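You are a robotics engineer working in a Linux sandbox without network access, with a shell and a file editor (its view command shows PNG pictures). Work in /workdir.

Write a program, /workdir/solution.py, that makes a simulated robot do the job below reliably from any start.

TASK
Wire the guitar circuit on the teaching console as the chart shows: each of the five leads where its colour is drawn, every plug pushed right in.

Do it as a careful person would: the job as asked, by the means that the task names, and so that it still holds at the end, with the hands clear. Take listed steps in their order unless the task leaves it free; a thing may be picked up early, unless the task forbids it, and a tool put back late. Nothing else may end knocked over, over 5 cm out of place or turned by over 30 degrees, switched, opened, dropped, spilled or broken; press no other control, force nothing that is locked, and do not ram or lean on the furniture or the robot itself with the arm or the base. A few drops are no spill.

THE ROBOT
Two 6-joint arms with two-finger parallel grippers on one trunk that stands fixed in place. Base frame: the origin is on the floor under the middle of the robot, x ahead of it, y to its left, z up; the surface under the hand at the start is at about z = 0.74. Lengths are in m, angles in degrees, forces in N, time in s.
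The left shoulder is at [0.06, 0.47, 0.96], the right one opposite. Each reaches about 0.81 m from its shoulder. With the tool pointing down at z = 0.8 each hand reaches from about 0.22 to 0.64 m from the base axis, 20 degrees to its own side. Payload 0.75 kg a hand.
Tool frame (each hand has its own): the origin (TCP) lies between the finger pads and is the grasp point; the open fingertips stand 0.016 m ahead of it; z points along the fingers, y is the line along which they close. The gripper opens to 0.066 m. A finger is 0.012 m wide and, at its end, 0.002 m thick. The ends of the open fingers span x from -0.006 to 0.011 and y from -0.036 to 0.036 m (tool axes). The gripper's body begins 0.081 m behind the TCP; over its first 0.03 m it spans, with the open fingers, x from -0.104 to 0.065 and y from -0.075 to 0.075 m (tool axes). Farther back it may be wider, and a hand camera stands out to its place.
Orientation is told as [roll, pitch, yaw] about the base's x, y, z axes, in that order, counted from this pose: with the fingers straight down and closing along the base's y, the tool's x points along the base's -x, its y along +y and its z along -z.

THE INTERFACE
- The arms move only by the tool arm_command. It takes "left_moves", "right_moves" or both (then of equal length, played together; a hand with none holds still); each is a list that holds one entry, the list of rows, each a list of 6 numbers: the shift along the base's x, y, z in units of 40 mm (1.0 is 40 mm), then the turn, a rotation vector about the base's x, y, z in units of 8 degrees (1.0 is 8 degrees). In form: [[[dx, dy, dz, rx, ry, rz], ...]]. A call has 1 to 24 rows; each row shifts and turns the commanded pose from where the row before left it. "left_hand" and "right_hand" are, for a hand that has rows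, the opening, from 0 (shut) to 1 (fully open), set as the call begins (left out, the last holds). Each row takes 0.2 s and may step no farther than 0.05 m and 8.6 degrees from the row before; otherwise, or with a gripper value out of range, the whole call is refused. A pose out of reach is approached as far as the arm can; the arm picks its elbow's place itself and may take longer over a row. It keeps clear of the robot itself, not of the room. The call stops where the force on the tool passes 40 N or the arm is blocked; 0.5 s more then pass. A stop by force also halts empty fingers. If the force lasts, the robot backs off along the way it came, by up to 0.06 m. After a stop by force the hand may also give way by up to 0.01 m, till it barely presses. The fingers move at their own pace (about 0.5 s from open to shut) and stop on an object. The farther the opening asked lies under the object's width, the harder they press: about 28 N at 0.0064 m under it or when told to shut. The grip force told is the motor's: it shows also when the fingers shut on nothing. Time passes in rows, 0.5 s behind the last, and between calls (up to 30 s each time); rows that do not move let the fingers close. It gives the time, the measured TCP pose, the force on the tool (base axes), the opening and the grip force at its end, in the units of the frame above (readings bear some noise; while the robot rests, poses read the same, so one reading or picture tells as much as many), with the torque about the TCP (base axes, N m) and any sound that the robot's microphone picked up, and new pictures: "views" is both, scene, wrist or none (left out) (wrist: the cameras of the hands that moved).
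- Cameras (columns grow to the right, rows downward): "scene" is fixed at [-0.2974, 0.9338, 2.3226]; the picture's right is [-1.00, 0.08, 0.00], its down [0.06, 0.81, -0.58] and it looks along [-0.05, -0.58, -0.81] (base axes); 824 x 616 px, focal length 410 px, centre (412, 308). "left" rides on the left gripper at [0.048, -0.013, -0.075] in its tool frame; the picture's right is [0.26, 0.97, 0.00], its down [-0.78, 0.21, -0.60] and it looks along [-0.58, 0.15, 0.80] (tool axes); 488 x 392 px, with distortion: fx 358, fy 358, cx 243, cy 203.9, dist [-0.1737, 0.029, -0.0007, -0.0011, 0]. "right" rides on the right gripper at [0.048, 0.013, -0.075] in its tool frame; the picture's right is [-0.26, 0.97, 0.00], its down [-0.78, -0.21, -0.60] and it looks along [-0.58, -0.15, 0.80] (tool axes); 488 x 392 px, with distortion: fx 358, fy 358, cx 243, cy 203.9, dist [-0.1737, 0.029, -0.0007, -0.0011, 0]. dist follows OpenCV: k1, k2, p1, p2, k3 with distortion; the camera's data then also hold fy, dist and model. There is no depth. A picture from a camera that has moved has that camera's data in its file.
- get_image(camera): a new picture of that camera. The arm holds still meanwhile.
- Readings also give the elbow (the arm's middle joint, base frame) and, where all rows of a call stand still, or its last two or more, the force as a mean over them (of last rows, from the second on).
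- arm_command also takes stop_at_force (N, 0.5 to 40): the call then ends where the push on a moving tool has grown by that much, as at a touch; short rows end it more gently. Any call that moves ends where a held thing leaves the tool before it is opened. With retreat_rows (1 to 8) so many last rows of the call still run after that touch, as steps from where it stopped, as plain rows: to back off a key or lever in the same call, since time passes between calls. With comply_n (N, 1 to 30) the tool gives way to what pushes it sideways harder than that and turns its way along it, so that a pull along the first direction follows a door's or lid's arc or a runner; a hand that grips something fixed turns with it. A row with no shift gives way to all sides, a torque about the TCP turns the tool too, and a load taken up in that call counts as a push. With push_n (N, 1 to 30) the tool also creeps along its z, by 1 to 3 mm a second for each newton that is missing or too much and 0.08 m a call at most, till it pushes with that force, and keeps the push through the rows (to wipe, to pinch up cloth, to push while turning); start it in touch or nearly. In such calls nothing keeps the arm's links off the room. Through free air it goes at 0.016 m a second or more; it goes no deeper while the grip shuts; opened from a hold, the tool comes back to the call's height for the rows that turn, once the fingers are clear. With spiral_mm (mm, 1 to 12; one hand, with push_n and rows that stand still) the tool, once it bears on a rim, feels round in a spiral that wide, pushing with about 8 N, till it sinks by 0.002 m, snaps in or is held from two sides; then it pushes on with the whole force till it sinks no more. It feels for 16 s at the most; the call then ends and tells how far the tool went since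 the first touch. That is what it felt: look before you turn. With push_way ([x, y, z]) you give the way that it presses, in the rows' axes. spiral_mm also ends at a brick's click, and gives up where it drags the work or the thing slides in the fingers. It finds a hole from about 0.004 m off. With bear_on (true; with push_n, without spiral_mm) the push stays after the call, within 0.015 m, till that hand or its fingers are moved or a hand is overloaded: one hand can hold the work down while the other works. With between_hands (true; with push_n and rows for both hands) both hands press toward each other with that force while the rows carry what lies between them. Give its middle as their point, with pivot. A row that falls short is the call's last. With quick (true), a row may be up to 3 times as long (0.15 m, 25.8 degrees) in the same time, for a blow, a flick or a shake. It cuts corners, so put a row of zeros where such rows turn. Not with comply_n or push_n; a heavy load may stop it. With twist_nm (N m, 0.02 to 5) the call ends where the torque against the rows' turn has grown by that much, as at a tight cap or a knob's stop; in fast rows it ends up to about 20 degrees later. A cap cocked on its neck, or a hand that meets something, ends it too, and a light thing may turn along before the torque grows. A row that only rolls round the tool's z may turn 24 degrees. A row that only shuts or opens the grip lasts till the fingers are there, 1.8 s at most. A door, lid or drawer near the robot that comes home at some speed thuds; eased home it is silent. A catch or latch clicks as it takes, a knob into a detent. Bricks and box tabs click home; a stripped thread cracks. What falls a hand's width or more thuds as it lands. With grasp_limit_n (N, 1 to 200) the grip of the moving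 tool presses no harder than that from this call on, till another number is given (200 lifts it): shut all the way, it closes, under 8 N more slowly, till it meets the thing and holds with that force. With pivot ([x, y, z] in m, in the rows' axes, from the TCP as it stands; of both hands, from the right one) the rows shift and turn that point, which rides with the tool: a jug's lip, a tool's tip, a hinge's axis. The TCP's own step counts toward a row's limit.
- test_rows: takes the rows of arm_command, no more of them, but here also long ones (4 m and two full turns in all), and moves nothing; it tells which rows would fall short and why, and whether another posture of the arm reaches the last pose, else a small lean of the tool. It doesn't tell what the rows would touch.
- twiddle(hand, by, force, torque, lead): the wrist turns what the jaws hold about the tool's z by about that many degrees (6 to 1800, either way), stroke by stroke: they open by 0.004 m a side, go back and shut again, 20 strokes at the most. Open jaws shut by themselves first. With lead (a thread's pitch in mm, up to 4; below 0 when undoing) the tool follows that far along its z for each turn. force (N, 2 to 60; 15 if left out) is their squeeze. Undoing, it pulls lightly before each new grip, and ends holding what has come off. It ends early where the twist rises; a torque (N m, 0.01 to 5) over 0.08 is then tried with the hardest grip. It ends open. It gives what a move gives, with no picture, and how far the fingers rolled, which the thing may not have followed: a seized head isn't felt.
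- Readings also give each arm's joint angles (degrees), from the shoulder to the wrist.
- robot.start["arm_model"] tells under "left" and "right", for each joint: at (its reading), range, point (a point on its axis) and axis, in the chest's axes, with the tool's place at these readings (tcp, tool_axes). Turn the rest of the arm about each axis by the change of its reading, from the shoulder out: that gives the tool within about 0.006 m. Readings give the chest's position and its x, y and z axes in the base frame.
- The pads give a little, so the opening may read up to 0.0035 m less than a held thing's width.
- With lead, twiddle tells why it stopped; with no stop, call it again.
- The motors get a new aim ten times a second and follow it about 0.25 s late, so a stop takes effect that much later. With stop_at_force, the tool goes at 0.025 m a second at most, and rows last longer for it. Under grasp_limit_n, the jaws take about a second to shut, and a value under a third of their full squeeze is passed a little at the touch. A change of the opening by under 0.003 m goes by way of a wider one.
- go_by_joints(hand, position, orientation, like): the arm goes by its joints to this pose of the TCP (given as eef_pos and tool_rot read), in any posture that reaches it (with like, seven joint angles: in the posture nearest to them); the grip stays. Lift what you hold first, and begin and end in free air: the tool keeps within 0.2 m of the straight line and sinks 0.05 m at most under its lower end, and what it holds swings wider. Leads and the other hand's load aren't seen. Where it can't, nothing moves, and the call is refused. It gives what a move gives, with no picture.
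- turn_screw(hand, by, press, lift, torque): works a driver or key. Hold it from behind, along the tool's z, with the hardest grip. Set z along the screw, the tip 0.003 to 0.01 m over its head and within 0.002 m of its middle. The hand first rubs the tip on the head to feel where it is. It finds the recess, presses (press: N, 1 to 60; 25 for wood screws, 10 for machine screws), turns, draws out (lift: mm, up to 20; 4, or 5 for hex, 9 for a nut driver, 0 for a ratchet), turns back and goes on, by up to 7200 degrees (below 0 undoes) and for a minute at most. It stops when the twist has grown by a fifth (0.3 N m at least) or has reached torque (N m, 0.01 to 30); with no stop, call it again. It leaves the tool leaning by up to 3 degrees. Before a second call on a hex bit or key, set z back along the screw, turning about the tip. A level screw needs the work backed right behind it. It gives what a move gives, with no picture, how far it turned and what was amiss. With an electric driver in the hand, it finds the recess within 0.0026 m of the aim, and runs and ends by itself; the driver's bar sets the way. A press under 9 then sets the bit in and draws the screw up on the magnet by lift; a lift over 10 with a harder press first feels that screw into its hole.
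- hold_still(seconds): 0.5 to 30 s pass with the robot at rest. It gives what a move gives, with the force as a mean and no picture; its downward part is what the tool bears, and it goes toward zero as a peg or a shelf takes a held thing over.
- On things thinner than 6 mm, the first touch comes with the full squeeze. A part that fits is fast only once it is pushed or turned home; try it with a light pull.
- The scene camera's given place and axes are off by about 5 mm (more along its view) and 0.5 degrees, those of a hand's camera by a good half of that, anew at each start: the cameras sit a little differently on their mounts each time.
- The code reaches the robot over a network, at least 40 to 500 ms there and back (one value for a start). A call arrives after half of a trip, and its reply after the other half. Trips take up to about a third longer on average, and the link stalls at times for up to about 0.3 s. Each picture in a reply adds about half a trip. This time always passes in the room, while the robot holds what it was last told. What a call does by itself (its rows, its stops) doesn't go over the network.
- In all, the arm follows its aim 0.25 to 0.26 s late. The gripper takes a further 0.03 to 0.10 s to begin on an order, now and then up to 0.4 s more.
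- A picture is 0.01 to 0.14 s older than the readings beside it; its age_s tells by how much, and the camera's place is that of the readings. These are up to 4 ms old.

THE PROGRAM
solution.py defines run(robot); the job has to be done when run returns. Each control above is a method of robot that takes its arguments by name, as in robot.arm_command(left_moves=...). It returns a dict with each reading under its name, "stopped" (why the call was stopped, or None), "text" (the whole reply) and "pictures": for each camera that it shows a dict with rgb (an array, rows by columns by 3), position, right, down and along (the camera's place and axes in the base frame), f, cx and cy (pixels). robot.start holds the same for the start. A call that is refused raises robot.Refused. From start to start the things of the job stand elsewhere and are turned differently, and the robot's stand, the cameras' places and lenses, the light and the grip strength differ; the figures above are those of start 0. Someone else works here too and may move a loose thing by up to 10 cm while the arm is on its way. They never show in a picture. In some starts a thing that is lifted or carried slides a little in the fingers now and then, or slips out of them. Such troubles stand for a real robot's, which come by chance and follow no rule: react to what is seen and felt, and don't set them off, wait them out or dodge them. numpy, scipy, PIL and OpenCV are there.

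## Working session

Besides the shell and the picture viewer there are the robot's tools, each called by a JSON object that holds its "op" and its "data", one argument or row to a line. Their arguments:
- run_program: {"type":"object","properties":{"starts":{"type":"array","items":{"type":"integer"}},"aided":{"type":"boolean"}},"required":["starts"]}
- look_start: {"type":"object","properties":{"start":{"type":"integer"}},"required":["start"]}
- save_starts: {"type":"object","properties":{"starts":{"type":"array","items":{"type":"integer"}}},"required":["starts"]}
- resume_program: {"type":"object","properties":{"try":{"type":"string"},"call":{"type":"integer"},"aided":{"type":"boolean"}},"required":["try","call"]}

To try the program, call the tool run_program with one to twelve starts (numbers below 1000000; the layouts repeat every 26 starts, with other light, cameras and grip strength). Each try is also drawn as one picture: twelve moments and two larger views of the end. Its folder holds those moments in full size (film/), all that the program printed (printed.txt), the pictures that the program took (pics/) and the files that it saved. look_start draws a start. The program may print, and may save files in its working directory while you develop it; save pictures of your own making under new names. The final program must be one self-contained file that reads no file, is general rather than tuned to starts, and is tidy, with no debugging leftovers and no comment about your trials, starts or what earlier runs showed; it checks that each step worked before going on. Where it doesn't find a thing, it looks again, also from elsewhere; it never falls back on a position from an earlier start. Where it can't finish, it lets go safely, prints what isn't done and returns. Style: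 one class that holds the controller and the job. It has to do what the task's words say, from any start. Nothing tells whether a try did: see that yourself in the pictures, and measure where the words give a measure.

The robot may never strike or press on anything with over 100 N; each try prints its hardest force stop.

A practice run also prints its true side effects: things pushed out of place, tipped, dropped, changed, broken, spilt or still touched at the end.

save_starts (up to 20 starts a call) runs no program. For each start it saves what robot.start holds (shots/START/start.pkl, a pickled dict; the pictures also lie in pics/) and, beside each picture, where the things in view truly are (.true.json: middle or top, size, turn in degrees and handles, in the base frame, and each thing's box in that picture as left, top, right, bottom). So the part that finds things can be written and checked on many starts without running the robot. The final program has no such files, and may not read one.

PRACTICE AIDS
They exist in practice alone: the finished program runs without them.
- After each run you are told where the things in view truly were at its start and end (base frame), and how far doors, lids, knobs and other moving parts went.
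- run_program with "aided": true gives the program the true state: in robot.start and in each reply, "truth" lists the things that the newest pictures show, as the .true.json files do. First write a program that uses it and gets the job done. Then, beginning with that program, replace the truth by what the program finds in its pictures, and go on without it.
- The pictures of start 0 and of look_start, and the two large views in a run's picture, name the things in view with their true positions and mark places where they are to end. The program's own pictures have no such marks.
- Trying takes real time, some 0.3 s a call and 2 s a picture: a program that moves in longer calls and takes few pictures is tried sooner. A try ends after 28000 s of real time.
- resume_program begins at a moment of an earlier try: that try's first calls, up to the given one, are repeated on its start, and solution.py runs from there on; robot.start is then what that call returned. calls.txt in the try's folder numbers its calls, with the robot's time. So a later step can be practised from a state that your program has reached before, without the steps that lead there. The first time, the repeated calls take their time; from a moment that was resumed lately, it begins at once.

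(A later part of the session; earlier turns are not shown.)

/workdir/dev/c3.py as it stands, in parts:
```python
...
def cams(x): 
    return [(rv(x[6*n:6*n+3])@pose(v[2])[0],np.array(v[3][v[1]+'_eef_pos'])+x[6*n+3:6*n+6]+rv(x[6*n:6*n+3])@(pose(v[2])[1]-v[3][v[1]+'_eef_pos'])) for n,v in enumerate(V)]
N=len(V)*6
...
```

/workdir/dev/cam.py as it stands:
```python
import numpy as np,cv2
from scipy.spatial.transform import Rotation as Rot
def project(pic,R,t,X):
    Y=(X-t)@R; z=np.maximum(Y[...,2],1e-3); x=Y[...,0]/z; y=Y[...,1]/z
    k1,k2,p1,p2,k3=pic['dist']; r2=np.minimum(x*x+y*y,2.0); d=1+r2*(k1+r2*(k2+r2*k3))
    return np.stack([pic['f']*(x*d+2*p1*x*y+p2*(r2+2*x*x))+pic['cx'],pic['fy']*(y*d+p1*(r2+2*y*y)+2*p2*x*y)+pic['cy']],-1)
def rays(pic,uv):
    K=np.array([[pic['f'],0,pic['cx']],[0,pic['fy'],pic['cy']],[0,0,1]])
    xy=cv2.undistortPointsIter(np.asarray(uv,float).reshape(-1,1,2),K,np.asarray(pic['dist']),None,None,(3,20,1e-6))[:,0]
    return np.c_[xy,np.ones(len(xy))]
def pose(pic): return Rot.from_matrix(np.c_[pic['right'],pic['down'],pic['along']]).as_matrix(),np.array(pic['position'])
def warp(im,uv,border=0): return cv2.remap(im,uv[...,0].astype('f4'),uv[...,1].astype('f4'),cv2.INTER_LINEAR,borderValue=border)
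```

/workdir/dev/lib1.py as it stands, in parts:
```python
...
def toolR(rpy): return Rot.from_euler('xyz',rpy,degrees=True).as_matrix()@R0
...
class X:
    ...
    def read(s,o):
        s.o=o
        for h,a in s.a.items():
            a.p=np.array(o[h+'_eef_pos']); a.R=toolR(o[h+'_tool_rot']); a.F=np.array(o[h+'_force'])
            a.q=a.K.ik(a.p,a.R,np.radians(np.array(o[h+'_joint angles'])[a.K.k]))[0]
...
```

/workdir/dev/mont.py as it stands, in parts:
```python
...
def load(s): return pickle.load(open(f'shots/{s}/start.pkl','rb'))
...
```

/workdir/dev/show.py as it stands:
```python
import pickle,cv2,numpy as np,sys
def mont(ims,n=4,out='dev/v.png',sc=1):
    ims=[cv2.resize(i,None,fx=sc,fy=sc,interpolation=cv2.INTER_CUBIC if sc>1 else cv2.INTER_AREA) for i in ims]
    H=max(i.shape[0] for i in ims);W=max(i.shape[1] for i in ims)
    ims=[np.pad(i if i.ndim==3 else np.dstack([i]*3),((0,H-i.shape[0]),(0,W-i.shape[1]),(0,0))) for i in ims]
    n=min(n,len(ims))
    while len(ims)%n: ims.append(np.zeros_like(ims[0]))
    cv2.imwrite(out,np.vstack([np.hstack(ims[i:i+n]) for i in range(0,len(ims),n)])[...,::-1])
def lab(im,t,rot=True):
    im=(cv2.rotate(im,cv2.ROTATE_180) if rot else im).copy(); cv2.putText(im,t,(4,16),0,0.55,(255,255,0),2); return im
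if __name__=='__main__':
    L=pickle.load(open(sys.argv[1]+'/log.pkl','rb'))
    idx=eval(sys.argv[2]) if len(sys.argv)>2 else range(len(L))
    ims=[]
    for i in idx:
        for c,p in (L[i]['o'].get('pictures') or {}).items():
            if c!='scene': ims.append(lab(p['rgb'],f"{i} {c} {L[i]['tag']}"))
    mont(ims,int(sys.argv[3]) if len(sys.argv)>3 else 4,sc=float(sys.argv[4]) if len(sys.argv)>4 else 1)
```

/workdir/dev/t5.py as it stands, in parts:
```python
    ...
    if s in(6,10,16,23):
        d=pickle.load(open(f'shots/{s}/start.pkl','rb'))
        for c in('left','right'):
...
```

{"op": "run_program", "data": {
  "starts": [11]
}}

```text
start 11: the program ran to its end; ended at 28 s after 14 calls; force stops 0; side effects: none; picture: runs/008_start11/film.png
truly, at the start (base frame, m): red lead middle [0.331, 0.055, 0.744]; red plug middle [0.46, 0.1, 0.746], turned -82.0 degrees; red plug middle [0.459, 0.055, 0.747], turned -76.0 degrees; yellow lead middle [0.34, 0.213, 0.743]; yellow plug middle [0.471, 0.242, 0.746], turned -89.0 degrees; yellow plug middle [0.472, 0.188, 0.746], turned -89.0 degrees; blue lead middle [0.344, 0.0, 0.744]; blue plug middle [0.476, -0.014, 0.746], turned -107.0 degrees; blue plug middle [0.462, -0.063, 0.746], turned -110.0 degrees; green lead middle [0.321, -0.308, 0.743]; green plug middle [0.454, -0.295, 0.746], turned -96.0 degrees; green plug middle [0.449, -0.349, 0.746], turned -96.0 degrees; white lead middle [0.349, -0.215, 0.743]; white plug middle [0.454, -0.133, 0.746], turned -64.0 degrees; white plug middle [0.478, -0.181, 0.746], turned -64.0 degrees
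truly, at the end (base frame, m): blue lead middle [0.344, 0.0, 0.744]; green lead middle [0.321, -0.308, 0.743]; green plug middle [0.449, -0.349, 0.746], turned -96.0 degrees; white lead middle [0.349, -0.215, 0.743]
```

```bash
cd /workdir; cat > dev/f1.py <<'E'
import sys; sys.path.insert(0,'dev')
from show import *
L=pickle.load(open('runs/008_start11/log.pkl','rb')); ims=[]
for l in L:
    if l['o'].get('pictures') and l['h']=='right':
        im=l['o']['pictures']['right']['rgb'].copy(); m=(im.max(-1)<85).astype('u1'); m=cv2.morphologyEx(m,cv2.MORPH_OPEN,np.ones((3,3),'u1'))
        cs=[cv2.approxPolyDP(c,1.6,True)[:,0] for c in cv2.findContours(m,cv2.RETR_EXTERNAL,cv2.CHAIN_APPROX_NONE)[0] if cv2.contourArea(c)>3000]
        print(l['o']['right_width'],[c.tolist() for c in cs]); im=cv2.convertScaleAbs(im,alpha=1.6)
        cv2.polylines(im,cs,True,(255,0,0)); ims.append(im)
mont(ims,3)
E
python3 dev/f1.py
```

```text
0.0659 [[[137, 156], [131, 157], [0, 237], [0, 319], [30, 313], [75, 260], [93, 243], [47, 340], [35, 391], [116, 391], [132, 275], [149, 183]], [[356, 102], [357, 133], [421, 259], [477, 391], [487, 391], [487, 120], [428, 110]]]
0.0501 [[[161, 150], [153, 152], [90, 190], [0, 249], [0, 327], [8, 321], [65, 308], [109, 251], [113, 250], [70, 346], [61, 391], [145, 391], [156, 289], [172, 178]], [[329, 108], [331, 139], [388, 266], [435, 390], [487, 391], [487, 270], [461, 241], [487, 238], [487, 135], [400, 118]]]
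0.0331 [[[187, 143], [181, 144], [114, 186], [20, 250], [0, 253], [0, 391], [179, 391], [187, 277], [197, 181], [197, 167]], [[298, 115], [303, 146], [350, 267], [392, 391], [487, 391], [487, 150], [474, 153], [411, 136], [309, 115]]]
0.0227 [[[203, 139], [196, 141], [117, 192], [39, 247], [0, 252], [0, 391], [199, 391], [213, 169]], [[281, 119], [287, 150], [332, 278], [367, 391], [487, 391], [487, 147], [443, 159], [421, 151], [299, 121]]]
0.0131 [[[220, 135], [212, 137], [149, 179], [63, 241], [7, 248], [0, 251], [0, 391], [221, 391], [228, 160]], [[264, 123], [270, 152], [310, 278], [341, 390], [487, 391], [487, 160], [471, 152], [459, 152], [412, 165], [331, 139], [272, 123]]]
0.0 [[[5, 291], [4, 314], [10, 341], [20, 358], [7, 391], [254, 391], [254, 248], [256, 249], [274, 321], [279, 333], [284, 391], [487, 391], [487, 339], [463, 296], [464, 273], [457, 238], [446, 209], [430, 182], [417, 169], [409, 165], [398, 165], [363, 174], [245, 129], [239, 129], [100, 232], [44, 240], [28, 248], [14, 265]]]
```

View /workdir/dev/v.png

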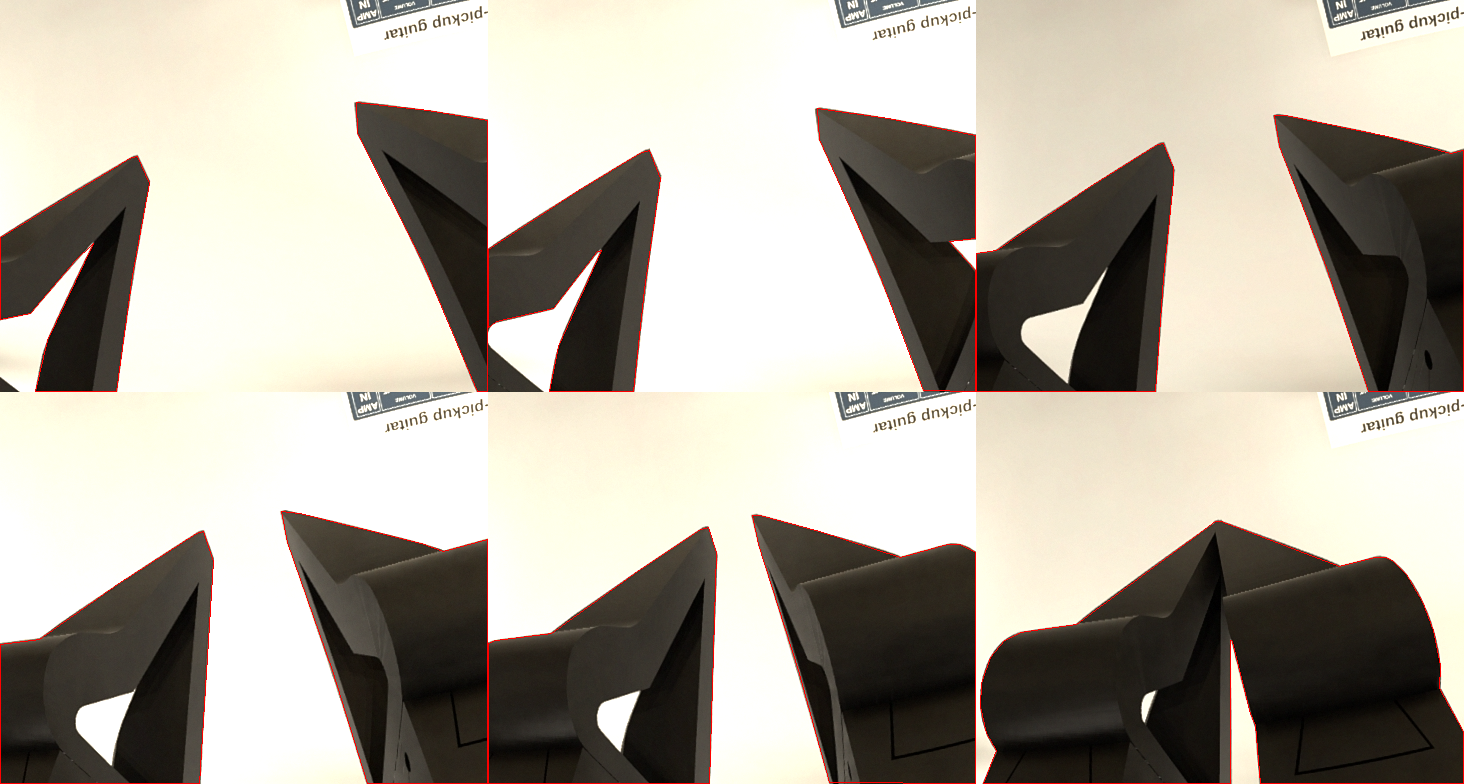

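```bash
cd /workdir; cat > dev/f2.py <<'E'
import sys; sys.path.insert(0,'dev')
from cam import *; from show import *; from lib1 import toolR,rv
from scipy.optimize import least_squares
from scipy import ndimage as ndi
np.set_printoptions(suppress=True,precision=2,linewidth=200)
L=pickle.load(open('runs/008_start11/log.pkl','rb')); V=[]
def mount(o,h):
    R,t=pose(o['pictures'][h]); Rt=toolR(o[h+'_tool_rot']); return Rt.T@R,Rt.T@(t-o[h+'_eef_pos'])
for l in L:
    if l['o'].get('pictures') and l['o'][l['h']+'_width']>0.005: V.append((l['o'],l['h'],11))
for s in range(26):
    d=pickle.load(open(f'shots/{s}/start.pkl','rb'))
    for h in('left','right'): V.append((d,h,s))
for h in('left','right'):
    M=[mount(o,h) for o,hh,s in V if hh==h]; print(h,np.mean([m[1] for m in M],0)*1e3,np.std([m[1] for m in M],0)*1e3,Rot.from_matrix([m[0] for m in M]).mean().as_rotvec(degrees=True)); print(np.round(Rot.from_matrix([m[0] for m in M]).mean().as_matrix().T,4).tolist())
MT={h:(Rot.from_matrix([mount(o,h)[0] for o,hh,s in V if hh==h]).mean().as_matrix(),np.mean([mount(o,h)[1] for o,hh,s in V[10:] if hh==h],0)) for h in('left','right')}
def verts(v): return np.array([[v[0],0,-30],[v[1],0,v[2]],[v[3],0,v[4]],[v[3],v[9],v[4]],[v[5],v[6],-15],[v[7],25,v[8]],[v[7],60,v[8]]])/1e3
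def samples(v,w,scan):
    W=verts(v); out=[]
    for sg in(1,-1):
        Q=W*[1,sg,1]+[0,sg*w/2,0]
        for a,b,al in((0,1,np.linspace(0.1 if scan else .75,.95,10)),(1,2,np.linspace(.2,.8,6)),(3,4,np.linspace(.08,.7,12)))+(((5,6,np.linspace(0,.3,4)),) if scan and w<.025 else ()):
            out.append(Q[a]+al[:,None]*(Q[b]-Q[a])); out.append(out[-1]+(Q[b]-Q[a])*.01)
    return np.vstack(out[::2]),np.vstack(out[1::2])
keys=sorted({(h,s) for o,h,s in V}); v0=np.array([-25,-5.5,16,6,16,22,20,35,-45,1.5]); x=np.r_[v0,np.zeros(3*len(keys))]
def uv(x,n,both=False):
    o,h,s=V[n]; k=10+3*keys.index((h,s)); S=samples(x[:10],o[h+'_width'],n<10)
    return [project(o['pictures'][h],MT[h][0],MT[h][1]+x[k:k+3]/1e3,X) for X in S[:1+both]]
G=[cv2.GaussianBlur(o['pictures'][h]['rgb'].max(-1).astype('f4'),(0,0),.7) for o,h,s in V]
for rg in(25,15,8,4,3):
    E=[]
    for n in range(len(V)):
        u,u2=uv(x,n,True); d=u2-u; nr=np.c_[d[:,1],-d[:,0]]/np.linalg.norm(d,axis=1)[:,None]; ss=np.arange(-rg-1,rg+1.01,.25)
        pr=warp(G[n],u[:,None]+ss[None,:,None]*nr[:,None]); g=abs(pr[:,4:]-pr[:,:-4])*(np.minimum(pr[:,4:],pr[:,:-4])<120); j=g.argmax(1)
        ok=(g.max(1)>15)&(u>rg).all(1)&(u[:,0]<487-rg)&(u[:,1]<391-rg); E.append((u+ss[j+2][:,None]*nr,nr*ok[:,None]))
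    f=lambda x:np.concatenate([((uv(x,n)[0]-E[n][0])*E[n][1]).sum(1) for n in range(len(V))]+[x[10:]/1.5,(x[:10]-v0)/20])
    for it in range(3):
        r=f(x); J=np.zeros((len(r),len(x)))
        for j in range(10): J[:,j]=(f(x+np.eye(len(x))[j]*1e-3)-r)/1e-3
        own=np.concatenate([np.full(len(E[n][0]),keys.index(V[n][1:])) for n in range(len(V))]+[np.repeat(np.arange(len(keys)),3),np.full(10,-1)])
        for j in range(3):
            dx=np.zeros(len(x)); dx[10+j::3]=1e-3; c=(f(x+dx)-r)/1e-3; m=own>=0; J[np.where(m)[0],10+3*own[m]+j]=c[m]
        w=1/np.sqrt(1+(r/(rg/4))**2); w[-len(x):]=1; x=x-np.linalg.lstsq(J*w[:,None],r*w,rcond=None)[0]
    print(x[:10],np.median(abs(r[r!=0])),x[10:].reshape(-1,3).std(0))
print([(k,x[10+3*i:13+3*i]) for i,k in enumerate(keys) if k[1] in(0,11)])
E
python3 dev/f2.py
```

```text
left [ 48.15 -12.92 -74.85] [0.7  0.43 0.3 ] [-31.15 -24.    72.44]
[[0.2559, 0.9667, 0.0003], [-0.7756, 0.2055, -0.5968], [-0.577, 0.1525, 0.8024]]
right [ 48.44  12.86 -75.  ] [0.71 0.61 0.3 ] [-25.68 -33.39 100.8 ]
[[-0.2562, 0.9666, 0.0001], [-0.7756, -0.2055, -0.5969], [-0.5769, -0.153, 0.8024]]
[ -4.64  -2.33  13.84   7.48  18.12  13.02  26.84  35.   -45.    -5.32] 1.1355055833724055 [2.95 1.52 2.76]
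[ -8.03  -2.33  16.98   7.52  16.24  16.17   4.54  35.   -45.     8.11] 0.48417390595513593 [2.55 1.58 3.05]
[ -8.9   -1.83  16.49   7.49  16.39  15.89   8.37  35.   -45.     6.05] 0.35621108888521524 [2.51 1.49 2.75]
[ -9.49  -1.71  16.43   7.76  16.34  15.4   11.85  35.   -45.     4.2 ] 0.3267962497828252 [2.49 1.46 2.68]
[ -9.87  -1.64  16.39   8.09  16.3   14.82  14.53  35.   -45.     2.76] 0.2973894688122244 [2.49 1.45 2.65]
[(('left', 0), array([ 2.25,  0.09, -3.5 ])), (('left', 11), array([-1.29, -1.03,  3.07])), (('right', 0), array([ 0.27, -0.48,  5.05])), (('right', 11), array([ 2.03, -1.09, -4.22]))]
```

```bash
cd /workdir; mkdir -p src; cat > src/a_geometry.py <<'E'
"""Wire the guitar circuit on the teaching console as its chart shows.

All seeing and planning is done in the console's frame: the origin lies on the bench under the
middle of the socket face, x points into the console, y to the left, z up.  The arms' readings
are a few millimetres and degrees off, so each wrist picture is aligned with a drawing of the
socket face, which tells where that hand truly is.
"""
from functools import lru_cache
from itertools import product
from types import SimpleNamespace as Record

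import cv2
import numpy as np
from scipy import ndimage
from scipy.spatial.transform import Rotation

MM = 0.001
DEG = np.pi / 180
BENCH_Z = 0.74
EX, EY, EZ = np.eye(3)

# The arms.
SIDE = {"left": 1, "right": -1}
JOINTS = [0, 1, 3, 4, 5, 6]
TOOL_DOWN = np.diag([-1.0, 1.0, -1.0])
FULL_OPENING = 0.066
# Half of the dead band that friction gives each joint.
JOINT_PLAY = np.array([0.16, 1.2, 0.43, 0.16, 0.28, 0.17]) * DEG
# Outline of a finger in the tool frame, y counted outward from its pad: front edge, end, back.
FINGER = np.array([[-10, 0, -30], [-1.6, 0, 16.3], [8.1, 0, 16.3], [8.1, 1.5, 16.3],
                   [14.8, 16.5, -15]]) * MM

# The console's face: the label over each socket, and the sockets that share a printed frame.
LABELS = ["OUT", "OUT", "N", "B", "OUT", "IN", "OUT", "IN", "OUT", "IN"]
FRAMES = [(0, 0), (1, 1), (2, 4), (5, 6), (7, 8), (9, 9)]
SOCKET_PITCH = 0.055
SOCKET_Z = 0.033
SOCKETS = np.array([[0, (4.5 - i) * SOCKET_PITCH, SOCKET_Z] for i in range(10)])
CONSOLE_HALF = 0.3025
CONSOLE_TOP = 0.064

# A plug's own frame: x runs along it to the pin's tip, the origin is the barrel's middle.
BARREL_HALF = 0.013
PLUG_RADIUS = 0.00625
PIN_RADIUS = 0.0031
TIP_X = 0.045
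TAIL_X = -0.023


# ---------------------------------------------------------------- geometry

def turn(vector):
    """Rotation matrix of a rotation vector."""
    return cv2.Rodrigues(np.asarray(vector, float))[0]


def turn_between(start, end):
    """Rotation vector that takes one orientation to another."""
    return Rotation.from_matrix(end @ start.T).as_rotvec()


def length(vector):
    return np.linalg.norm(vector, axis=-1)


def unit(vector):
    return vector / np.maximum(length(vector), 1e-12)[..., None]


def grid(xs, ys, zs):
    """Points of a plane: the first varying coordinate runs down the rows."""
    return np.stack(np.meshgrid(xs, ys, zs, indexing="ij"), -1).squeeze()


def forward(model, q):
    """Tool position, tool axes and Jacobian of an arm at the joint angles q."""
    rot, shift, axes, points = np.eye(3), np.zeros(3), [], []
    for axis, point, angle in zip(model.axes, model.points, q - model.q0):
        axes.append(rot @ axis)
        points.append(rot @ point + shift)
        step = turn(axis * angle)
        shift, rot = shift + rot @ (point - step @ point), rot @ step
    pos, axes = rot @ model.pos + shift, np.array(axes)
    return pos, rot @ model.rot, np.vstack([np.cross(axes, pos - np.array(points)).T, axes.T])


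def inverse(model, pos, rot, q):
    """Joint angles near q that reach the pose, and whether they do."""
    for _ in range(30):
        at, axes, jacobian = forward(model, q)
        error = np.r_[pos - at, turn_between(axes, rot)]
        if np.abs(error).max() < 1e-5:
            return q, True
        step = np.linalg.solve(jacobian.T @ jacobian + 1e-6 * np.eye(6), jacobian.T @ error)
        q = np.clip(q + step * min(1, 0.3 / np.abs(step).max()), *model.limits.T)
    return q, False


def project(view, points):
    """Pixels at which a view shows the points."""
    local = (points - view.pos) @ view.rot
    depth = np.maximum(local[..., 2], 1e-3)
    x, y = local[..., 0] / depth, local[..., 1] / depth
    k1, k2, p1, p2, k3 = view.dist
    r2 = np.minimum(x * x + y * y, 2.0)
    gain = 1 + r2 * (k1 + r2 * (k2 + r2 * k3))
    bent = np.stack([x * gain + 2 * p1 * x * y + p2 * (r2 + 2 * x * x),
                     y * gain + 2 * p2 * x * y + p1 * (r2 + 2 * y * y)], -1)
    return bent * view.focal + view.centre


def rays(view, pixels):
    """Directions in which the pixels look."""
    ideal = ((np.asarray(pixels, float) - view.centre) / view.focal).reshape(-1, 1, 2)
    flat = cv2.undistortPointsIter(ideal, np.eye(3), view.dist, None, None, (3, 20, 1e-9))[:, 0]
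    return (np.c_[flat, np.ones(len(flat))] @ view.rot.T).reshape(*np.shape(pixels)[:-1], 3)


def on_level(view, pixels, z):
    """Points at height z that the pixels show."""
    ways = rays(view, pixels)
    return view.pos + ways * ((z - view.pos[2]) / np.minimum(ways[..., 2:], -1e-3))


def sample(image, pixels, outside=0):
    """Values of an image at an array of pixel positions."""
    flat = np.asarray(pixels, np.float32)
    flat = flat.reshape(-1, flat.shape[-2], 2)
    values = cv2.remap(image, flat, None, cv2.INTER_LINEAR, borderValue=(outside,) * 4)
    return values.reshape(*np.shape(pixels)[:-1], *image.shape[2:])


def blur(image, sigma):
    return cv2.GaussianBlur(image, (0, 0), sigma)


def disc(radius):
    size = 2 * max(int(round(radius)), 1) + 1
    return cv2.getStructuringElement(cv2.MORPH_ELLIPSE, (size, size))


def moved(view, twist, pivot):
    """The view after a small turn about the pivot and a shift."""
    rot = turn(twist[:3])
    return Record(**{**vars(view), "rot": rot @ view.rot,
                     "pos": pivot + rot @ (view.pos - pivot) + twist[3:]})


def pixel_jacobian(view, points, pivot):
    """How the points' pixels change as the points turn about the pivot and shift."""
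    here = project(view, points)
    slopes = np.stack([project(view, points + 1e-5 * axis) - here for axis in np.eye(3)], -1) / 1e-5
    return here, np.concatenate([np.cross((points - pivot)[:, None], slopes), slopes], -1)


def nearest_edges(image, pixels, normals, reach):
    """Offsets along the normals to the strongest nearby edge, and that edge's strength."""
    steps = np.arange(-reach - 1, reach + 1.01, 0.25)
    profile = sample(image, pixels[:, None] + steps[:, None] * normals[:, None])
    change = length((profile[:, 4:] - profile[:, :-4]).reshape(len(pixels), len(steps) - 4, -1))
    offsets = steps[2:-2]
    best = np.argmax(change * (1 - 0.4 * (offsets / reach) ** 2), axis=1)
    near = np.abs(offsets - offsets[best, None]) <= 1
    strength = change[np.arange(len(best)), best]
    weights = near * np.maximum(change - 0.7 * strength[:, None], 0) + 1e-9
    return weights @ offsets / weights.sum(1), strength


# ---------------------------------------------------------------- the hand in its own picture

def finger_outlines(opening):
    return [FINGER * [1, side, 1] + [0, side * opening / 2, 0] for side in (1, -1)]


def finger_mask(view, opening):
    """Pixels that the fingers cover; the view is given in the tool frame."""
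    mask = np.zeros(view.rgb.shape[:2], np.uint8)
    for side, (root, front, back, outer, heel) in zip((1, -1), finger_outlines(opening)):
        corners = np.array([front + 1.5 * (root - front), front, back, outer, heel,
                            heel + [0.015, side * 0.03, -0.02], root + [-0.02, side * 0.06, 0]])
        edges = np.linspace(corners, np.roll(corners, -1, 0), 8, axis=1).reshape(-1, 3)
        cv2.fillPoly(mask, [project(view, edges).round().astype(np.int32)], 1)
    return cv2.dilate(mask, disc(3)) > 0


def fit_mount(view, opening):
    """The camera's true place in the tool frame, from the fingers' edges, and the share found."""
    points, ways = [], []
    for root, front, back, outer, heel in finger_outlines(opening):
        for start, end, shares in ((front, root, np.linspace(0.04, 0.3, 12)),
                                   (front, back, np.linspace(0.2, 0.8, 8)),
                                   (outer, heel, np.linspace(0.08, 0.6, 14))):
            points += [start + share * (end - start) for share in shares]
            ways += [unit(end - start) * MM] * len(shares)
    points, ways = np.array(points), np.array(ways)
    dark = blur(np.clip(view.rgb.max(-1), 35, 110).astype(np.float32), 0.7)
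    shift = np.zeros(6)
    for reach in (24, 16, 10, 6, 4, 3, 2):
        trial = moved(view, shift, np.zeros(3))
        pixels, slopes = pixel_jacobian(trial, points, np.zeros(3))
        normals = unit(project(trial, points + ways) - pixels)[:, ::-1] * [1, -1]
        offsets, strength = nearest_edges(dark, pixels, normals, reach)
        rows = -np.einsum("ni,nij->nj", normals, slopes[..., 3:])
        step = np.zeros(3)
        for _ in range(5):
            weights = (strength > 12) / (1 + ((offsets - rows @ step) * 4 / reach) ** 2)
            step = np.linalg.solve(rows.T * weights @ rows + np.eye(3) / 0.004 ** 2,
                                   rows.T * weights @ offsets - shift[3:] / 0.004 ** 2)
        shift[3:] += step
    return view.pos + shift[3:], np.mean((strength > 12) & (np.abs(offsets) < 1))

E
cat > src/b_console.py <<'E'

# ---------------------------------------------------------------- the console

FACE_STEP = 0.0005
FACE_POINTS = grid(0, np.arange(620, -621, -1) * FACE_STEP,
                   np.arange(140, -9, -1) * FACE_STEP).swapaxes(0, 1)


def arc(u, v, radius_u, radius_v, start=0, end=360):
    angles = np.linspace(start, end, 24) * DEG
    return list(zip(u + radius_u * np.cos(angles), v + radius_v * np.sin(angles)))


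def label_strokes(label):
    """A label's pen strokes, in millimetres to the right of and above its socket."""
    low, high = 11.85, 22.85

    def stem(u):
        return [(u, low - 2), (u, high + 2)]

    def letter_n(u):
        return [stem(u), [(u + 0.4, high - 0.3), (u + 6.9, low + 0.3)], stem(u + 7.3)]

    return {"OUT": [arc(-11.3, 17.35, 4.4, 4.7), [(-2.9, high + 2), *arc(0.75, 16, 3.65, 3.35, 180, 360),
                                                  (4.4, high + 2)],
                    [(7.8, 22), (15.3, 22)], [(11.5, 22), (11.5, low - 2)]],
            "IN": [stem(-5.8), *letter_n(-1.4)],
            "N": letter_n(-3.65),
            "B": [stem(-3.6), [(-3.6, 22), *arc(1, 19.8, 2.4, 2.2, 90, -90), (-3.6, 17.6)],
                  [(-3.6, 17.4), *arc(1.2, 15.05, 2.8, 2.35, 90, -90), (-3.6, 12.7)]]}[label]


@lru_cache
def face_drawing():
    """The light marks of the socket face, sampled at FACE_POINTS."""
    fine = 5
    image = np.zeros(np.multiply(FACE_POINTS.shape[:2], fine), np.uint8)
    scale = fine * MM / FACE_STEP

    def place(socket, points):
        corner = (FACE_POINTS[0, 0] - SOCKETS[socket])[1:] / MM
        return (corner + np.multiply(points, [1, -1])) * scale + (fine - 1) / 2

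    def draw(socket, points, width, shade):
        line = (place(socket, points) * 16).round().astype(np.int32)
        cv2.polylines(image, [line], False, shade, round(width * scale), cv2.LINE_8, 4)

    for socket, label in enumerate(LABELS):
        for stroke in label_strokes(label):
            draw(socket, stroke, 2.0, 255)
    top, bottom = place(0, [(0, 23), (0, 11.7)])[:, 1].round().astype(int)
    image[:top] = image[bottom + 1:] = 0
    for first, last in FRAMES:
        left, right = -20.8, 20.8 + (last - first) * SOCKET_PITCH / MM
        corners = [(right, 21.7), (left, 21.7), (left, -21.7), (right, -21.7)]
        outline = sum((arc(*corner, 5, 5, 90 * i, 90 * i + 90) for i, corner in enumerate(corners)), [])
        draw(first, outline + outline[:1], 0.7, 255)
    for socket in range(len(SOCKETS)):
        for radius, shade in ((7.25, 215), (3.85, 0)):
            centre = (place(socket, (0, 0)) * 16).round().astype(int)
            cv2.circle(image, tuple(centre), round(radius * scale * 16), shade, -1, cv2.LINE_8, 4)
    return cv2.resize(image, FACE_POINTS.shape[1::-1], interpolation=cv2.INTER_AREA) / np.float32(255)


def face_picture(view, hidden):
    """The face seen square on: its light marks, where it is in sight, and those columns."""
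    in_sight = (~hidden).astype(np.float32)
    columns = np.flatnonzero(sample(in_sight, project(view, FACE_POINTS[10::20, ::10])).max(0) > 0.5)
    if len(columns) < 2:
        return None
    span = slice(max(10 * columns[0] - 40, 0), 10 * columns[-1] + 40)
    points = FACE_POINTS[:, span]
    pixels = project(view, points)
    grey = sample(view.rgb.min(-1).astype(np.float32), pixels)
    marks = cv2.morphologyEx(blur(grey, 0.6), cv2.MORPH_TOPHAT, np.ones((23, 23), np.uint8))
    inside = (np.abs(points[..., 1]) < 0.285) & (np.abs(points[..., 2] - SOCKET_Z) < 0.029)
    seen = (sample(in_sight, pixels) > 0.99) & inside
    return Record(marks=marks, seen=seen, points=points, pixels=pixels, span=span)


def match_sockets(view, hidden, reach):
    """The sockets found within reach of where the view expects them, and their pixels."""
    face = face_picture(view, hidden)
    if face is None:
        return [], []
    margin = round(reach / FACE_STEP)
    marks = np.pad(blur(face.marks * face.seen, 1.5), margin + 40)
    seen = np.pad(face.seen, margin + 40)
    drawing = blur(face_drawing(), 2.0)
    found, pixels = [], []
    for index, socket in enumerate(SOCKETS):
        col, row = ((FACE_POINTS[0, 0] - socket)[1:] / FACE_STEP).round().astype(int)
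        if not face.span.start <= col < face.span.start + face.seen.shape[1]:
            continue
        patch = drawing[row - 52:row + 22, col - 38:col + 39]
        top, left = row - 12, col - face.span.start + 2
        window = np.s_[top:top + 74 + 2 * margin, left:left + 77 + 2 * margin]
        if seen[window].mean() < 0.1:
            continue
        scores = cv2.matchTemplate(marks[window], patch, cv2.TM_CCOEFF_NORMED)
        _, score, _, (right, down) = cv2.minMaxLoc(scores)
        if score > 0.62:
            found.append(index)
            pixels.append(project(view, socket - np.array([0, right - margin, down - margin]) * FACE_STEP))
    return found, pixels


def fit_points(view, points, pixels, pivot, spread, noise=1.0):
    """The twist of the camera, held in by its spread, that puts the points on their pixels."""
    twist = np.zeros(6)
    for scale in (100, 30, 10, 5, 3, 3):
        here, slopes = pixel_jacobian(moved(view, twist, pivot), points, pivot + twist[3:])
        errors = pixels - here
        weights = np.repeat(1 / (1 + (length(errors) / scale / noise) ** 2), 2) / noise ** 2
        rows, prior = -slopes.reshape(-1, 6), np.linalg.inv(spread)
        twist += np.linalg.solve(rows.T * weights @ rows + prior,
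                                 rows.T * weights @ errors.ravel() - prior @ twist)
    return twist


def face_likeness(face):
    """Correlation of a face picture with the drawing, and the marked area (mm2) that is in sight."""
    if face is None or face.seen.sum() < 400:
        return 0.0, 0.0
    drawing = face_drawing()[:, face.span]
    pair = np.cov(blur(face.marks, 1.5)[face.seen], blur(drawing, 2.0)[face.seen])
    area = drawing[face.seen].sum() * (FACE_STEP / MM) ** 2
    return pair[0, 1] / np.sqrt(pair[0, 0] * pair[1, 1] + 1e-9), area


def face_equations(view, face, pivot, sigma):
    """Normal equations for the camera twist that lays the picture's marks on the drawing's."""
    seen = face.seen.astype(np.float32)
    middle = face.points[face.seen].mean(0)
    pixel_size = MM / length(project(view, middle + np.eye(3)[1:] * MM) - project(view, middle))
    softness = np.hypot(0.9 * pixel_size / FACE_STEP, 0.6)
    drawing = cv2.GaussianBlur(face_drawing()[:, face.span], (0, 0), softness[0], sigmaY=softness[1])
    drawing, marks = blur(drawing, sigma), blur(face.marks, sigma)
    trust = np.clip(4 * blur(seen, 1.5 * sigma) - 3, 0, 1) * seen

    # Shadows dim the marks, so their brightness is fitted place by place.
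    def mean(image):
        return cv2.boxFilter(image * trust, -1, (41, 41)) / (cv2.boxFilter(trust, -1, (41, 41)) + 1e-3)

    marks, plain = marks - mean(marks), drawing - mean(drawing)
    overall = max((marks * plain * trust).sum() / ((plain * plain * trust).sum() + 1e-6), 5)
    gain = (mean(marks * plain) + 0.002 * overall) / (mean(plain * plain) + 0.002)
    errors = marks / np.clip(gain, 0.5 * overall, 1.6 * overall) - plain
    weights = trust / (1 + blur(errors * errors, 3) / 0.09 ** 2) ** 2
    down, right = np.gradient(drawing, FACE_STEP)
    used = (weights > 0.02) & (np.hypot(down, right) > 8)
    points, sight = face.points[used], face.points[used] - view.pos
    slopes = -np.c_[np.zeros(used.sum()), right[used], down[used]]
    slopes[:, 0] = -(slopes * sight).sum(1) / sight[:, 0]
    rows = np.c_[np.cross(points - pivot, slopes), slopes]
    weights = weights[used] / (0.25 ** 2 * (sigma ** 2 + softness.prod()) * 4)
    return rows.T * weights @ rows, rows.T * weights @ errors[used]


def align_face(view, hidden, pivot, spread):
    """Twist of the camera that fits the socket face, and its new spread; None if none fits."""
    prior = np.linalg.inv(spread)
    distance = length(SOCKETS - view.pos).min()
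    doubt = np.sqrt(np.trace(spread[:3, :3])) * distance + np.sqrt(np.trace(spread[3:, 3:]))
    found, pixels = match_sockets(view, hidden, np.clip(2 * doubt, 0.006, 0.022))
    twist = np.zeros(6)
    if found:
        twist = fit_points(view, SOCKETS[found], np.array(pixels), pivot, spread, noise=1.5)
    for sigma in (4, 3, 2, 1.5, 1, 1):
        trial = moved(view, twist, pivot)
        face = face_picture(trial, hidden)
        if face_likeness(face)[1] < 60:
            return None
        information, pull = face_equations(trial, face, pivot + twist[3:], sigma)
        twist += np.linalg.solve(information + prior, pull - prior @ twist)
    likeness = face_likeness(face_picture(moved(view, twist, pivot), hidden))[0]
    if likeness < 0.5 or twist @ prior @ twist > 150:
        return None
    return Record(twist=twist, spread=np.linalg.inv(information + prior), likeness=likeness)


def ring_row(view, hidden):
    """Pixels of the longest row of socket rings and their steps along it; the view is in base axes."""
    step, best = 0.0007, ([], [])
    heights = np.arange(0.12, -0.06, -step) + BENCH_Z
    for ahead in (0.48, 0.55, 0.63):
        points = grid(ahead, np.arange(0.45, -0.45, -step) + view.pos[1], heights).swapaxes(0, 1)
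        pixels = project(view, points)
        grey = sample(view.rgb.min(-1).astype(np.float32), pixels)
        radius = np.hypot(*np.mgrid[-15:16, -15:16]) * step / MM
        ring = blur((np.abs(radius - 5.5) < 1.7).astype(np.float32), 1.2)
        scores = np.pad(cv2.matchTemplate(grey, ring, cv2.TM_CCOEFF_NORMED), 15)
        scores *= (sample((~hidden).astype(np.float32), pixels) > 0.9) & (blur(grey, 4) > 15)
        peaks = (scores > 0.8) & (scores == ndimage.maximum_filter(scores, 21))
        spots, quality = points[peaks], scores[peaks]
        for first, second in product(spots, spots):
            pitch = second - first
            if not (0.04 < -pitch[1] < 0.075 and abs(pitch[2]) < 0.012):
                continue
            steps = (spots - first) @ pitch / (pitch @ pitch)
            aside = length(spots - first - steps[:, None] * pitch)
            fits = (aside < 0.003) & (np.abs(steps - steps.round()) < 0.2) & (np.abs(steps) < 5)
            if quality[fits].sum() > sum(best[0]):
                best = quality[fits], (pixels[peaks][fits], steps[fits].round().astype(int))
    return best[1] if len(best[0]) >= 2 else None


def find_console(view, hidden):
    """The same view in the console's frame, from a view in base axes; None if that is unclear."""
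    row = ring_row(view, hidden)
    if row is None:
        return None
    pixels, steps = row
    steps = steps - steps.min()
    if steps.max() >= len(SOCKETS):
        return None
    origin = on_level(view, pixels, BENCH_Z + SOCKET_Z).mean(0) - SOCKETS[steps].mean(0)
    guess = moved(view, np.r_[0, 0, 0, -origin], view.pos)
    spread = np.diag([4 * DEG, 4 * DEG, 20 * DEG, 0.1, 0.1, 0.012]) ** 2
    guess = moved(guess, fit_points(guess, SOCKETS[steps], pixels, guess.pos, spread), guess.pos)
    spread = np.diag([2 * DEG] * 3 + [0.008] * 3) ** 2
    ranked = []
    for first in range(len(SOCKETS) - steps.max()):
        trial = moved(guess, np.r_[0, 0, 0, SOCKETS[first] - SOCKETS[0]], guess.pos)
        fit = align_face(trial, hidden, trial.pos, spread)
        if fit:
            trial = moved(trial, fit.twist, trial.pos)
            ranked.append((fit.likeness - 0.5 * dark_beyond_ends(trial, hidden), trial))
    ranked.sort(key=lambda entry: -entry[0])
    if not ranked or ranked[0][0] < 0.7 or (len(ranked) > 1 and ranked[0][0] - ranked[1][0] < 0.06):
        return None
    return ranked[0][1]


def dark_beyond_ends(view, hidden):
    """How far the places of the wooden end caps fail to look like wood, from 0 to 1."""
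    worst = 0.0
    for side in (1, -1):
        pixels = project(view, grid(0, side * np.linspace(0.297, 0.300, 3), np.linspace(0.015, 0.05, 8)))
        seen = sample((~hidden).astype(np.float32), pixels) > 0.9
        red, _, blue = sample(view.rgb.astype(np.float32), pixels)[seen].T
        if seen.sum() > 8:
            worst = max(worst, np.mean(red < 1.4 * blue))
    return worst

E
cat > dev/common.py <<'E'
import sys,pickle,json,time,glob
sys.path.insert(0,'/workdir/dev')
for f in sorted(glob.glob('/workdir/src/*.py')): exec(compile(open(f).read(),f,'exec'))
from show import mont,lab
np.set_printoptions(suppress=True,precision=2,linewidth=200)
def toolR(rpy): return Rotation.from_euler('xyz',rpy,degrees=True).as_matrix()@TOOL_DOWN
def mkview(P): return Record(rgb=P['rgb'],rot=Rotation.from_matrix(np.c_[P['right'],P['down'],P['along']]).as_matrix(),pos=np.array(P['position']),focal=np.array([P['f'],P['fy']]),centre=np.array([P['cx'],P['cy']]),dist=np.array(P['dist'],float))
def toolview(o,h):
    v=mkview(o['pictures'][h]); Rt=toolR(o[h+'_tool_rot']); v.pos=Rt.T@(v.pos-o[h+'_eef_pos']); v.rot=Rt.T@v.rot; return v
def shot(s): return pickle.load(open(f'/workdir/shots/{s}/start.pkl','rb'))
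E
cat > dev/v1.py <<'E'
from common import *
out={};ims=[]
for s in range(26):
    d=shot(s)
    for h in('left','right'):
        t=time.time(); tv=toolview(d,h); p,q=fit_mount(tv,d[h+'_width']); dp=(p-tv.pos)*1e3; tv.pos=p; m=finger_mask(tv,d[h+'_width']); v=mkview(d['pictures'][h]); c=find_console(v,m)
        msg=f'{s}{h[0]} {q:.2f} '
        if c:
            Rw=v.rot@c.rot.T; tcp=c.pos-c.rot@tv.rot.T@tv.pos; out[s,h]=(c,m)
            msg+=f"{face_likeness(face_picture(c,m))[0]:.2f} {np.degrees(Rotation.from_matrix(Rw).as_rotvec()).round(1)} {((d[h+'_eef_pos']-tcp)*1e3).round(0)}"
        print(msg.ljust(56),f'{time.time()-t:.1f}',end='\n' if h=='right' else ' | ')
        if s in(0,5) : im=v.rgb.copy(); im[m]//=2; im[m,0]+=60; ims.append(im)
pickle.dump(out,open('/workdir/dev/sv.pkl','wb')); mont(ims,4,'/workdir/dev/v.png')
E
cd dev; python3 v1.py
```

```text
0l 0.82 0.85 [ 0.1 -0.7  2.3] [548.  41. 741.]           3.3 | 0r 0.91 0.89 [-0.6 -1.8 -1.9] [543.  41. 739.]           3.0
1l 0.90 0.92 [-0.5  3.2 -1.6] [ 491. -154.  736.]        3.4 | 1r 0.85 0.92 [0.7 0.2 0.2] [ 493. -158.  741.]           3.4
2l 0.93 0.93 [ 0.6  0.9 -1.2] [542. -55. 739.]           3.6 | 2r 0.88 0.89 [-2.6 -0.1  1.5] [547. -69. 741.]           3.2
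3l 0.82 0.87 [-0.5 -1.   0.2] [541. -62. 738.]           3.9 | 3r 0.90 0.90 [ 0.3  0.6 -1.4] [542. -59. 740.]           3.3
4l 0.66 0.92 [-1.1  2.7  2.1] [489.  -6. 738.]           3.5 | 4r 0.84                                                  0.3
5l 0.94 0.93 [ 1.  -1.2 -4.1] [ 540. -162.  739.]        3.7 | 5r 0.72                                                  0.3
6l 0.88 0.90 [ 0.1  1.1 -0.4] [540.  42. 739.]           3.3 | 6r 0.87 0.88 [ 1.1  1.5 -2.1] [534.  37. 735.]           4.4
7l 0.81 0.90 [ 1.  -0.1  1.7] [542. -58. 737.]           3.5 | 7r 0.93 0.87 [-2.3  0.2 -0.8] [546. -69. 738.]           3.9
8l 0.74 0.91 [-0.7  0.3 -0. ] [ 539. -160.  740.]        3.6 | 8r 0.84 0.88 [-0.6  1.5 -1. ] [ 539. -167.  738.]        3.3
9l 0.88 0.89 [-1.2  1.3 -0.6] [ 536. -163.  737.]        3.6 | 9r 0.81 0.89 [-0.3 -0.8  4.3] [ 543. -162.  739.]        4.2
10l 0.96 0.92 [0.2 0.9 0.8] [542. -57. 739.]             3.1 | 10r 0.88 0.90 [-0.2 -1.9  1.2] [543. -55. 740.]          3.6
11l 0.60 0.93 [ 2.4 -1.3 -1.2] [544. -56. 738.]          3.2 | 11r 0.87 0.81 [-0.8  0.4  1.1] [550. -66. 744.]          4.1
12l 0.76 0.88 [1.5 0.1 1.6] [543. -57. 738.]             2.5 | 12r 0.88 0.89 [-1.4 -0.4  2.3] [546. -71. 740.]          2.7
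13l 0.84 0.89 [-1.6  1.6 -0.6] [536. -67. 736.]          3.6 | 13r 0.88                                                 0.3
14l 0.96 0.91 [-0.4 -0.2 -1.2] [541. -60. 739.]          3.7 | 14r 0.90 0.90 [ 0.9  1.5 -0.2] [540. -59. 739.]          2.7
15l 0.91 0.91 [-1.7 -0.7  1.1] [ 539. -172.  740.]       2.8 | 15r 0.57                                                 0.3
16l 0.90 0.88 [-0.6  0.   4.3] [540. -12. 739.]          2.8 | 16r 0.87 0.85 [ 0.2 -0.4  0.3] [541.  -3. 739.]          3.0
17l 0.90 0.91 [-0.1 -1.5  0.9] [542. -13. 739.]          2.7 | 17r 0.91 0.86 [-0.3  0.8 -1.6] [541. -15. 737.]          2.5
18l 0.96 0.90 [-0.4  0.8 -2.3] [ 542. -113.  739.]       3.3 | 18r 0.74 0.88 [-1.  -1.6 -2.6] [ 545. -108.  740.]       3.7
19l 0.96 0.90 [ 1.3  0.1 -3. ] [545.  49. 740.]          3.0 | 19r 0.88 0.88 [-1.4 -0.4  2.2] [546.  36. 740.]          2.9
20l 0.94 0.89 [ 0.3  0.9 -0.6] [539.  41. 737.]          2.7 | 20r 0.88                                                 2.2
21l 0.93 0.87 [ 1.9 -0.3 -2.1] [544. -54. 738.]          3.7 | 21r 0.75                                                 0.2
22l 0.91 0.89 [-1.   3.   1.4] [ 539. -106.  738.]       2.6 | 22r 0.76 0.86 [-4.8 -0.6 -0.5] [ 544. -114.  737.]       2.6
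23l 0.94 0.89 [ 0.7  0.4 -2.4] [543.  46. 739.]          3.5 | 23r 0.94                                                 2.3
24l 0.87 0.93 [-0.   1.1 -2.3] [542. -58. 739.]          2.7 | 24r 0.88 0.86 [ 0.5  0.9 -0.3] [537. -61. 736.]          2.5
25l 0.87 0.90 [ 0.   2.7 -1.7] [539.  -5. 736.]          3.9 | 25r 0.94 0.90 [-2.5 -0.4  4.5] [547. -15. 739.]          3.4
```

View /workdir/dev/v.png

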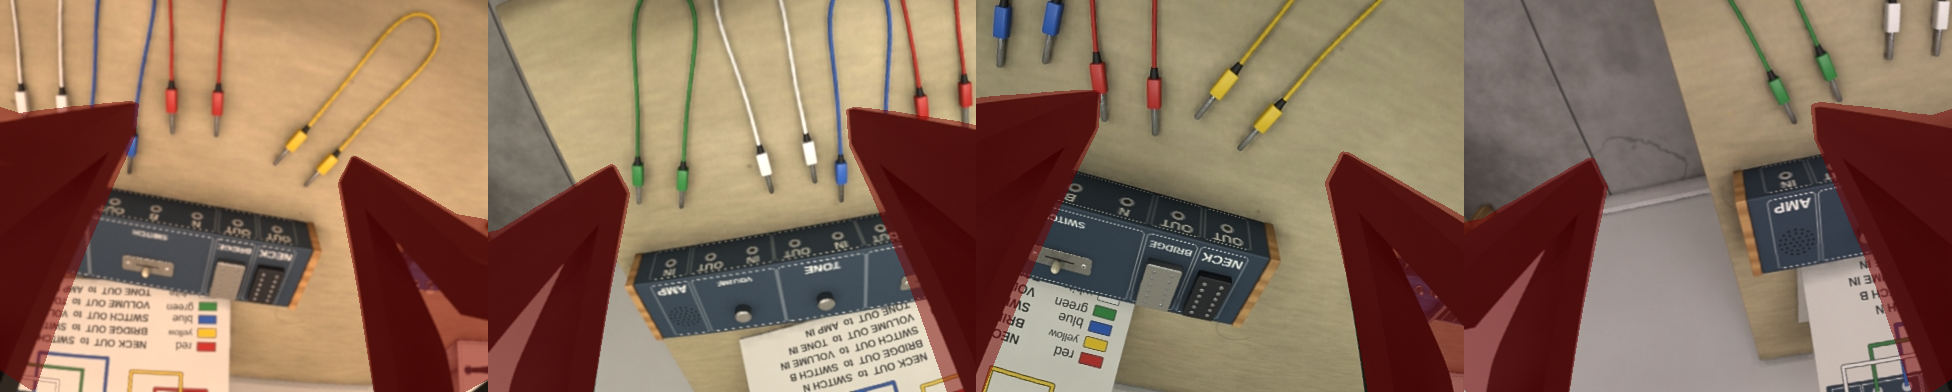

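```bash
cd /workdir/dev; cat > v2.py <<'E'
from common import *
C,c,ids=pickle.load(open('ba.pkl','rb')); L=pickle.load(open('../runs/007_start11/log.pkl','rb'))
Rc=turn([0,0,c[2]]); o=np.array([c[0],c[1],0.74]); acc=np.zeros((149*2,1241*2)); wt=acc.copy()
FP=cv2.resize(FACE_POINTS,None,fx=2,fy=2,interpolation=cv2.INTER_LINEAR)
for (R,t),i in zip(C,ids):
    if L[i]['tag'] not in('low','mid') or i==7: continue
    h=L[i]['h']; tv=toolview(L[i]['o'],h); tv.pos=fit_mount(tv,.066)[0]; m=finger_mask(tv,.066); v=mkview(L[i]['o']['pictures'][h]); v.rot=Rc.T@R; v.pos=Rc.T@(t-o)
    t0=time.time(); f=align_face(v,m,v.pos,np.diag([2*DEG]*3+[.006]*3)**2); t0=time.time()-t0
    if not f: print(i,'fail'); continue
    print(i,np.degrees(f.twist[:3]),f.twist[3:]*1e3,'sd',np.degrees(np.sqrt(np.diag(f.spread))[:3]),np.sqrt(np.diag(f.spread))[3:]*1e3,round(f.likeness,2),round(t0,2))
    v=moved(v,f.twist,v.pos); px=project(v,FP); g=sample(v.rgb.min(-1).astype('f4'),px); w=(sample((~m).astype('f4'),px)>.99)/length(FP-v.pos)**6; acc+=g*w; wt+=w
M=(acc/(wt+1e-9)).astype('f4'); M=cv2.morphologyEx(M,cv2.MORPH_TOPHAT,np.ones((45,45),'u1')); M/=np.percentile(M[20:260],99); D=blur(cv2.resize(face_drawing(),None,fx=2,fy=2),1)
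pickle.dump(M,open('mosaic.pkl','wb'))
cell=lambda I,k:I[30:270,int((0.31-SOCKETS[k,1])/.00025)-110:][:,:222]
ims=[(np.clip(np.dstack([a,b,a]),0,1)*255).astype('u1') for a,b in [(np.mean([cell(M,k) for k in ks],0),np.mean([cell(D,k) for k in ks],0)) for ks in([0,1],[2],[3],[5,7])]]
mont(ims,4,'v.png',2)
E
python3 v2.py
```

```text
1 [ 0.12 -0.12 -0.28] [-0.37  1.02  0.19] sd [0.4  0.78 0.95] [2.08 3.36 2.65] 0.97 0.17
2 [0.06 0.64 0.07] [ 1.85 -0.06  2.11] sd [0.12 0.42 0.32] [0.6  1.2  1.38] 0.97 0.23
3 [-0.19  1.03 -0.66] [0.82 2.63 3.64] sd [0.11 0.39 0.3 ] [0.55 1.14 1.29] 0.97 0.22
4 [0.02 1.36 0.19] [ 1.56 -0.58  4.87] sd [0.13 0.38 0.35] [0.54 1.34 1.25] 0.97 0.27
5 [-0.22  0.04  0.05] [-0.25  0.38  0.74] sd [0.28 0.25 0.25] [0.85 1.09 0.43] 0.95 0.29
6 [-0.11 -0.   -0.17] [-0.06  0.55  0.26] sd [0.14 0.16 0.12] [0.42 0.55 0.32] 0.91 0.3
13 [0.33 0.52 0.36] [ 1.76 -1.53  1.46] sd [0.21 0.59 0.61] [1.27 2.31 2.04] 0.97 0.23
14 [-0.14  0.99 -0.41] [0.72 1.58 3.74] sd [0.12 0.4  0.3 ] [0.57 1.19 1.35] 0.97 0.23
15 [0.43 2.03 1.21] [ 0.03 -4.61  7.89] sd [0.15 0.53 0.44] [0.78 1.65 1.77] 0.96 0.21
16 [0.3  0.1  0.48] [ 1.76 -1.85  0.02] sd [0.12 0.39 0.34] [0.52 1.3  1.31] 0.97 0.23
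17 [ 0.07  0.95 -0.05] [0.65 0.19 3.73] sd [0.12 0.43 0.34] [0.67 1.29 1.43] 0.97 0.23
18 [1.29 1.36 1.55] [ 1.04 -5.69  4.57] sd [0.28 0.2  0.25] [0.62 1.13 0.42] 0.84 0.29
19 [-0.05  0.72 -0.05] [1.51 0.3  1.68] sd [0.07 0.16 0.05] [0.4  0.31 0.34] 0.96 0.3
20 [0.15 0.61 0.2 ] [ 1.67 -0.61  1.06] sd [0.12 0.17 0.1 ] [0.44 0.5  0.35] 0.96 0.26
21 [0.47 0.75 0.35] [ 2.4  -1.53  1.  ] sd [0.27 0.27 0.24] [0.87 1.08 0.52] 0.98 0.2
```

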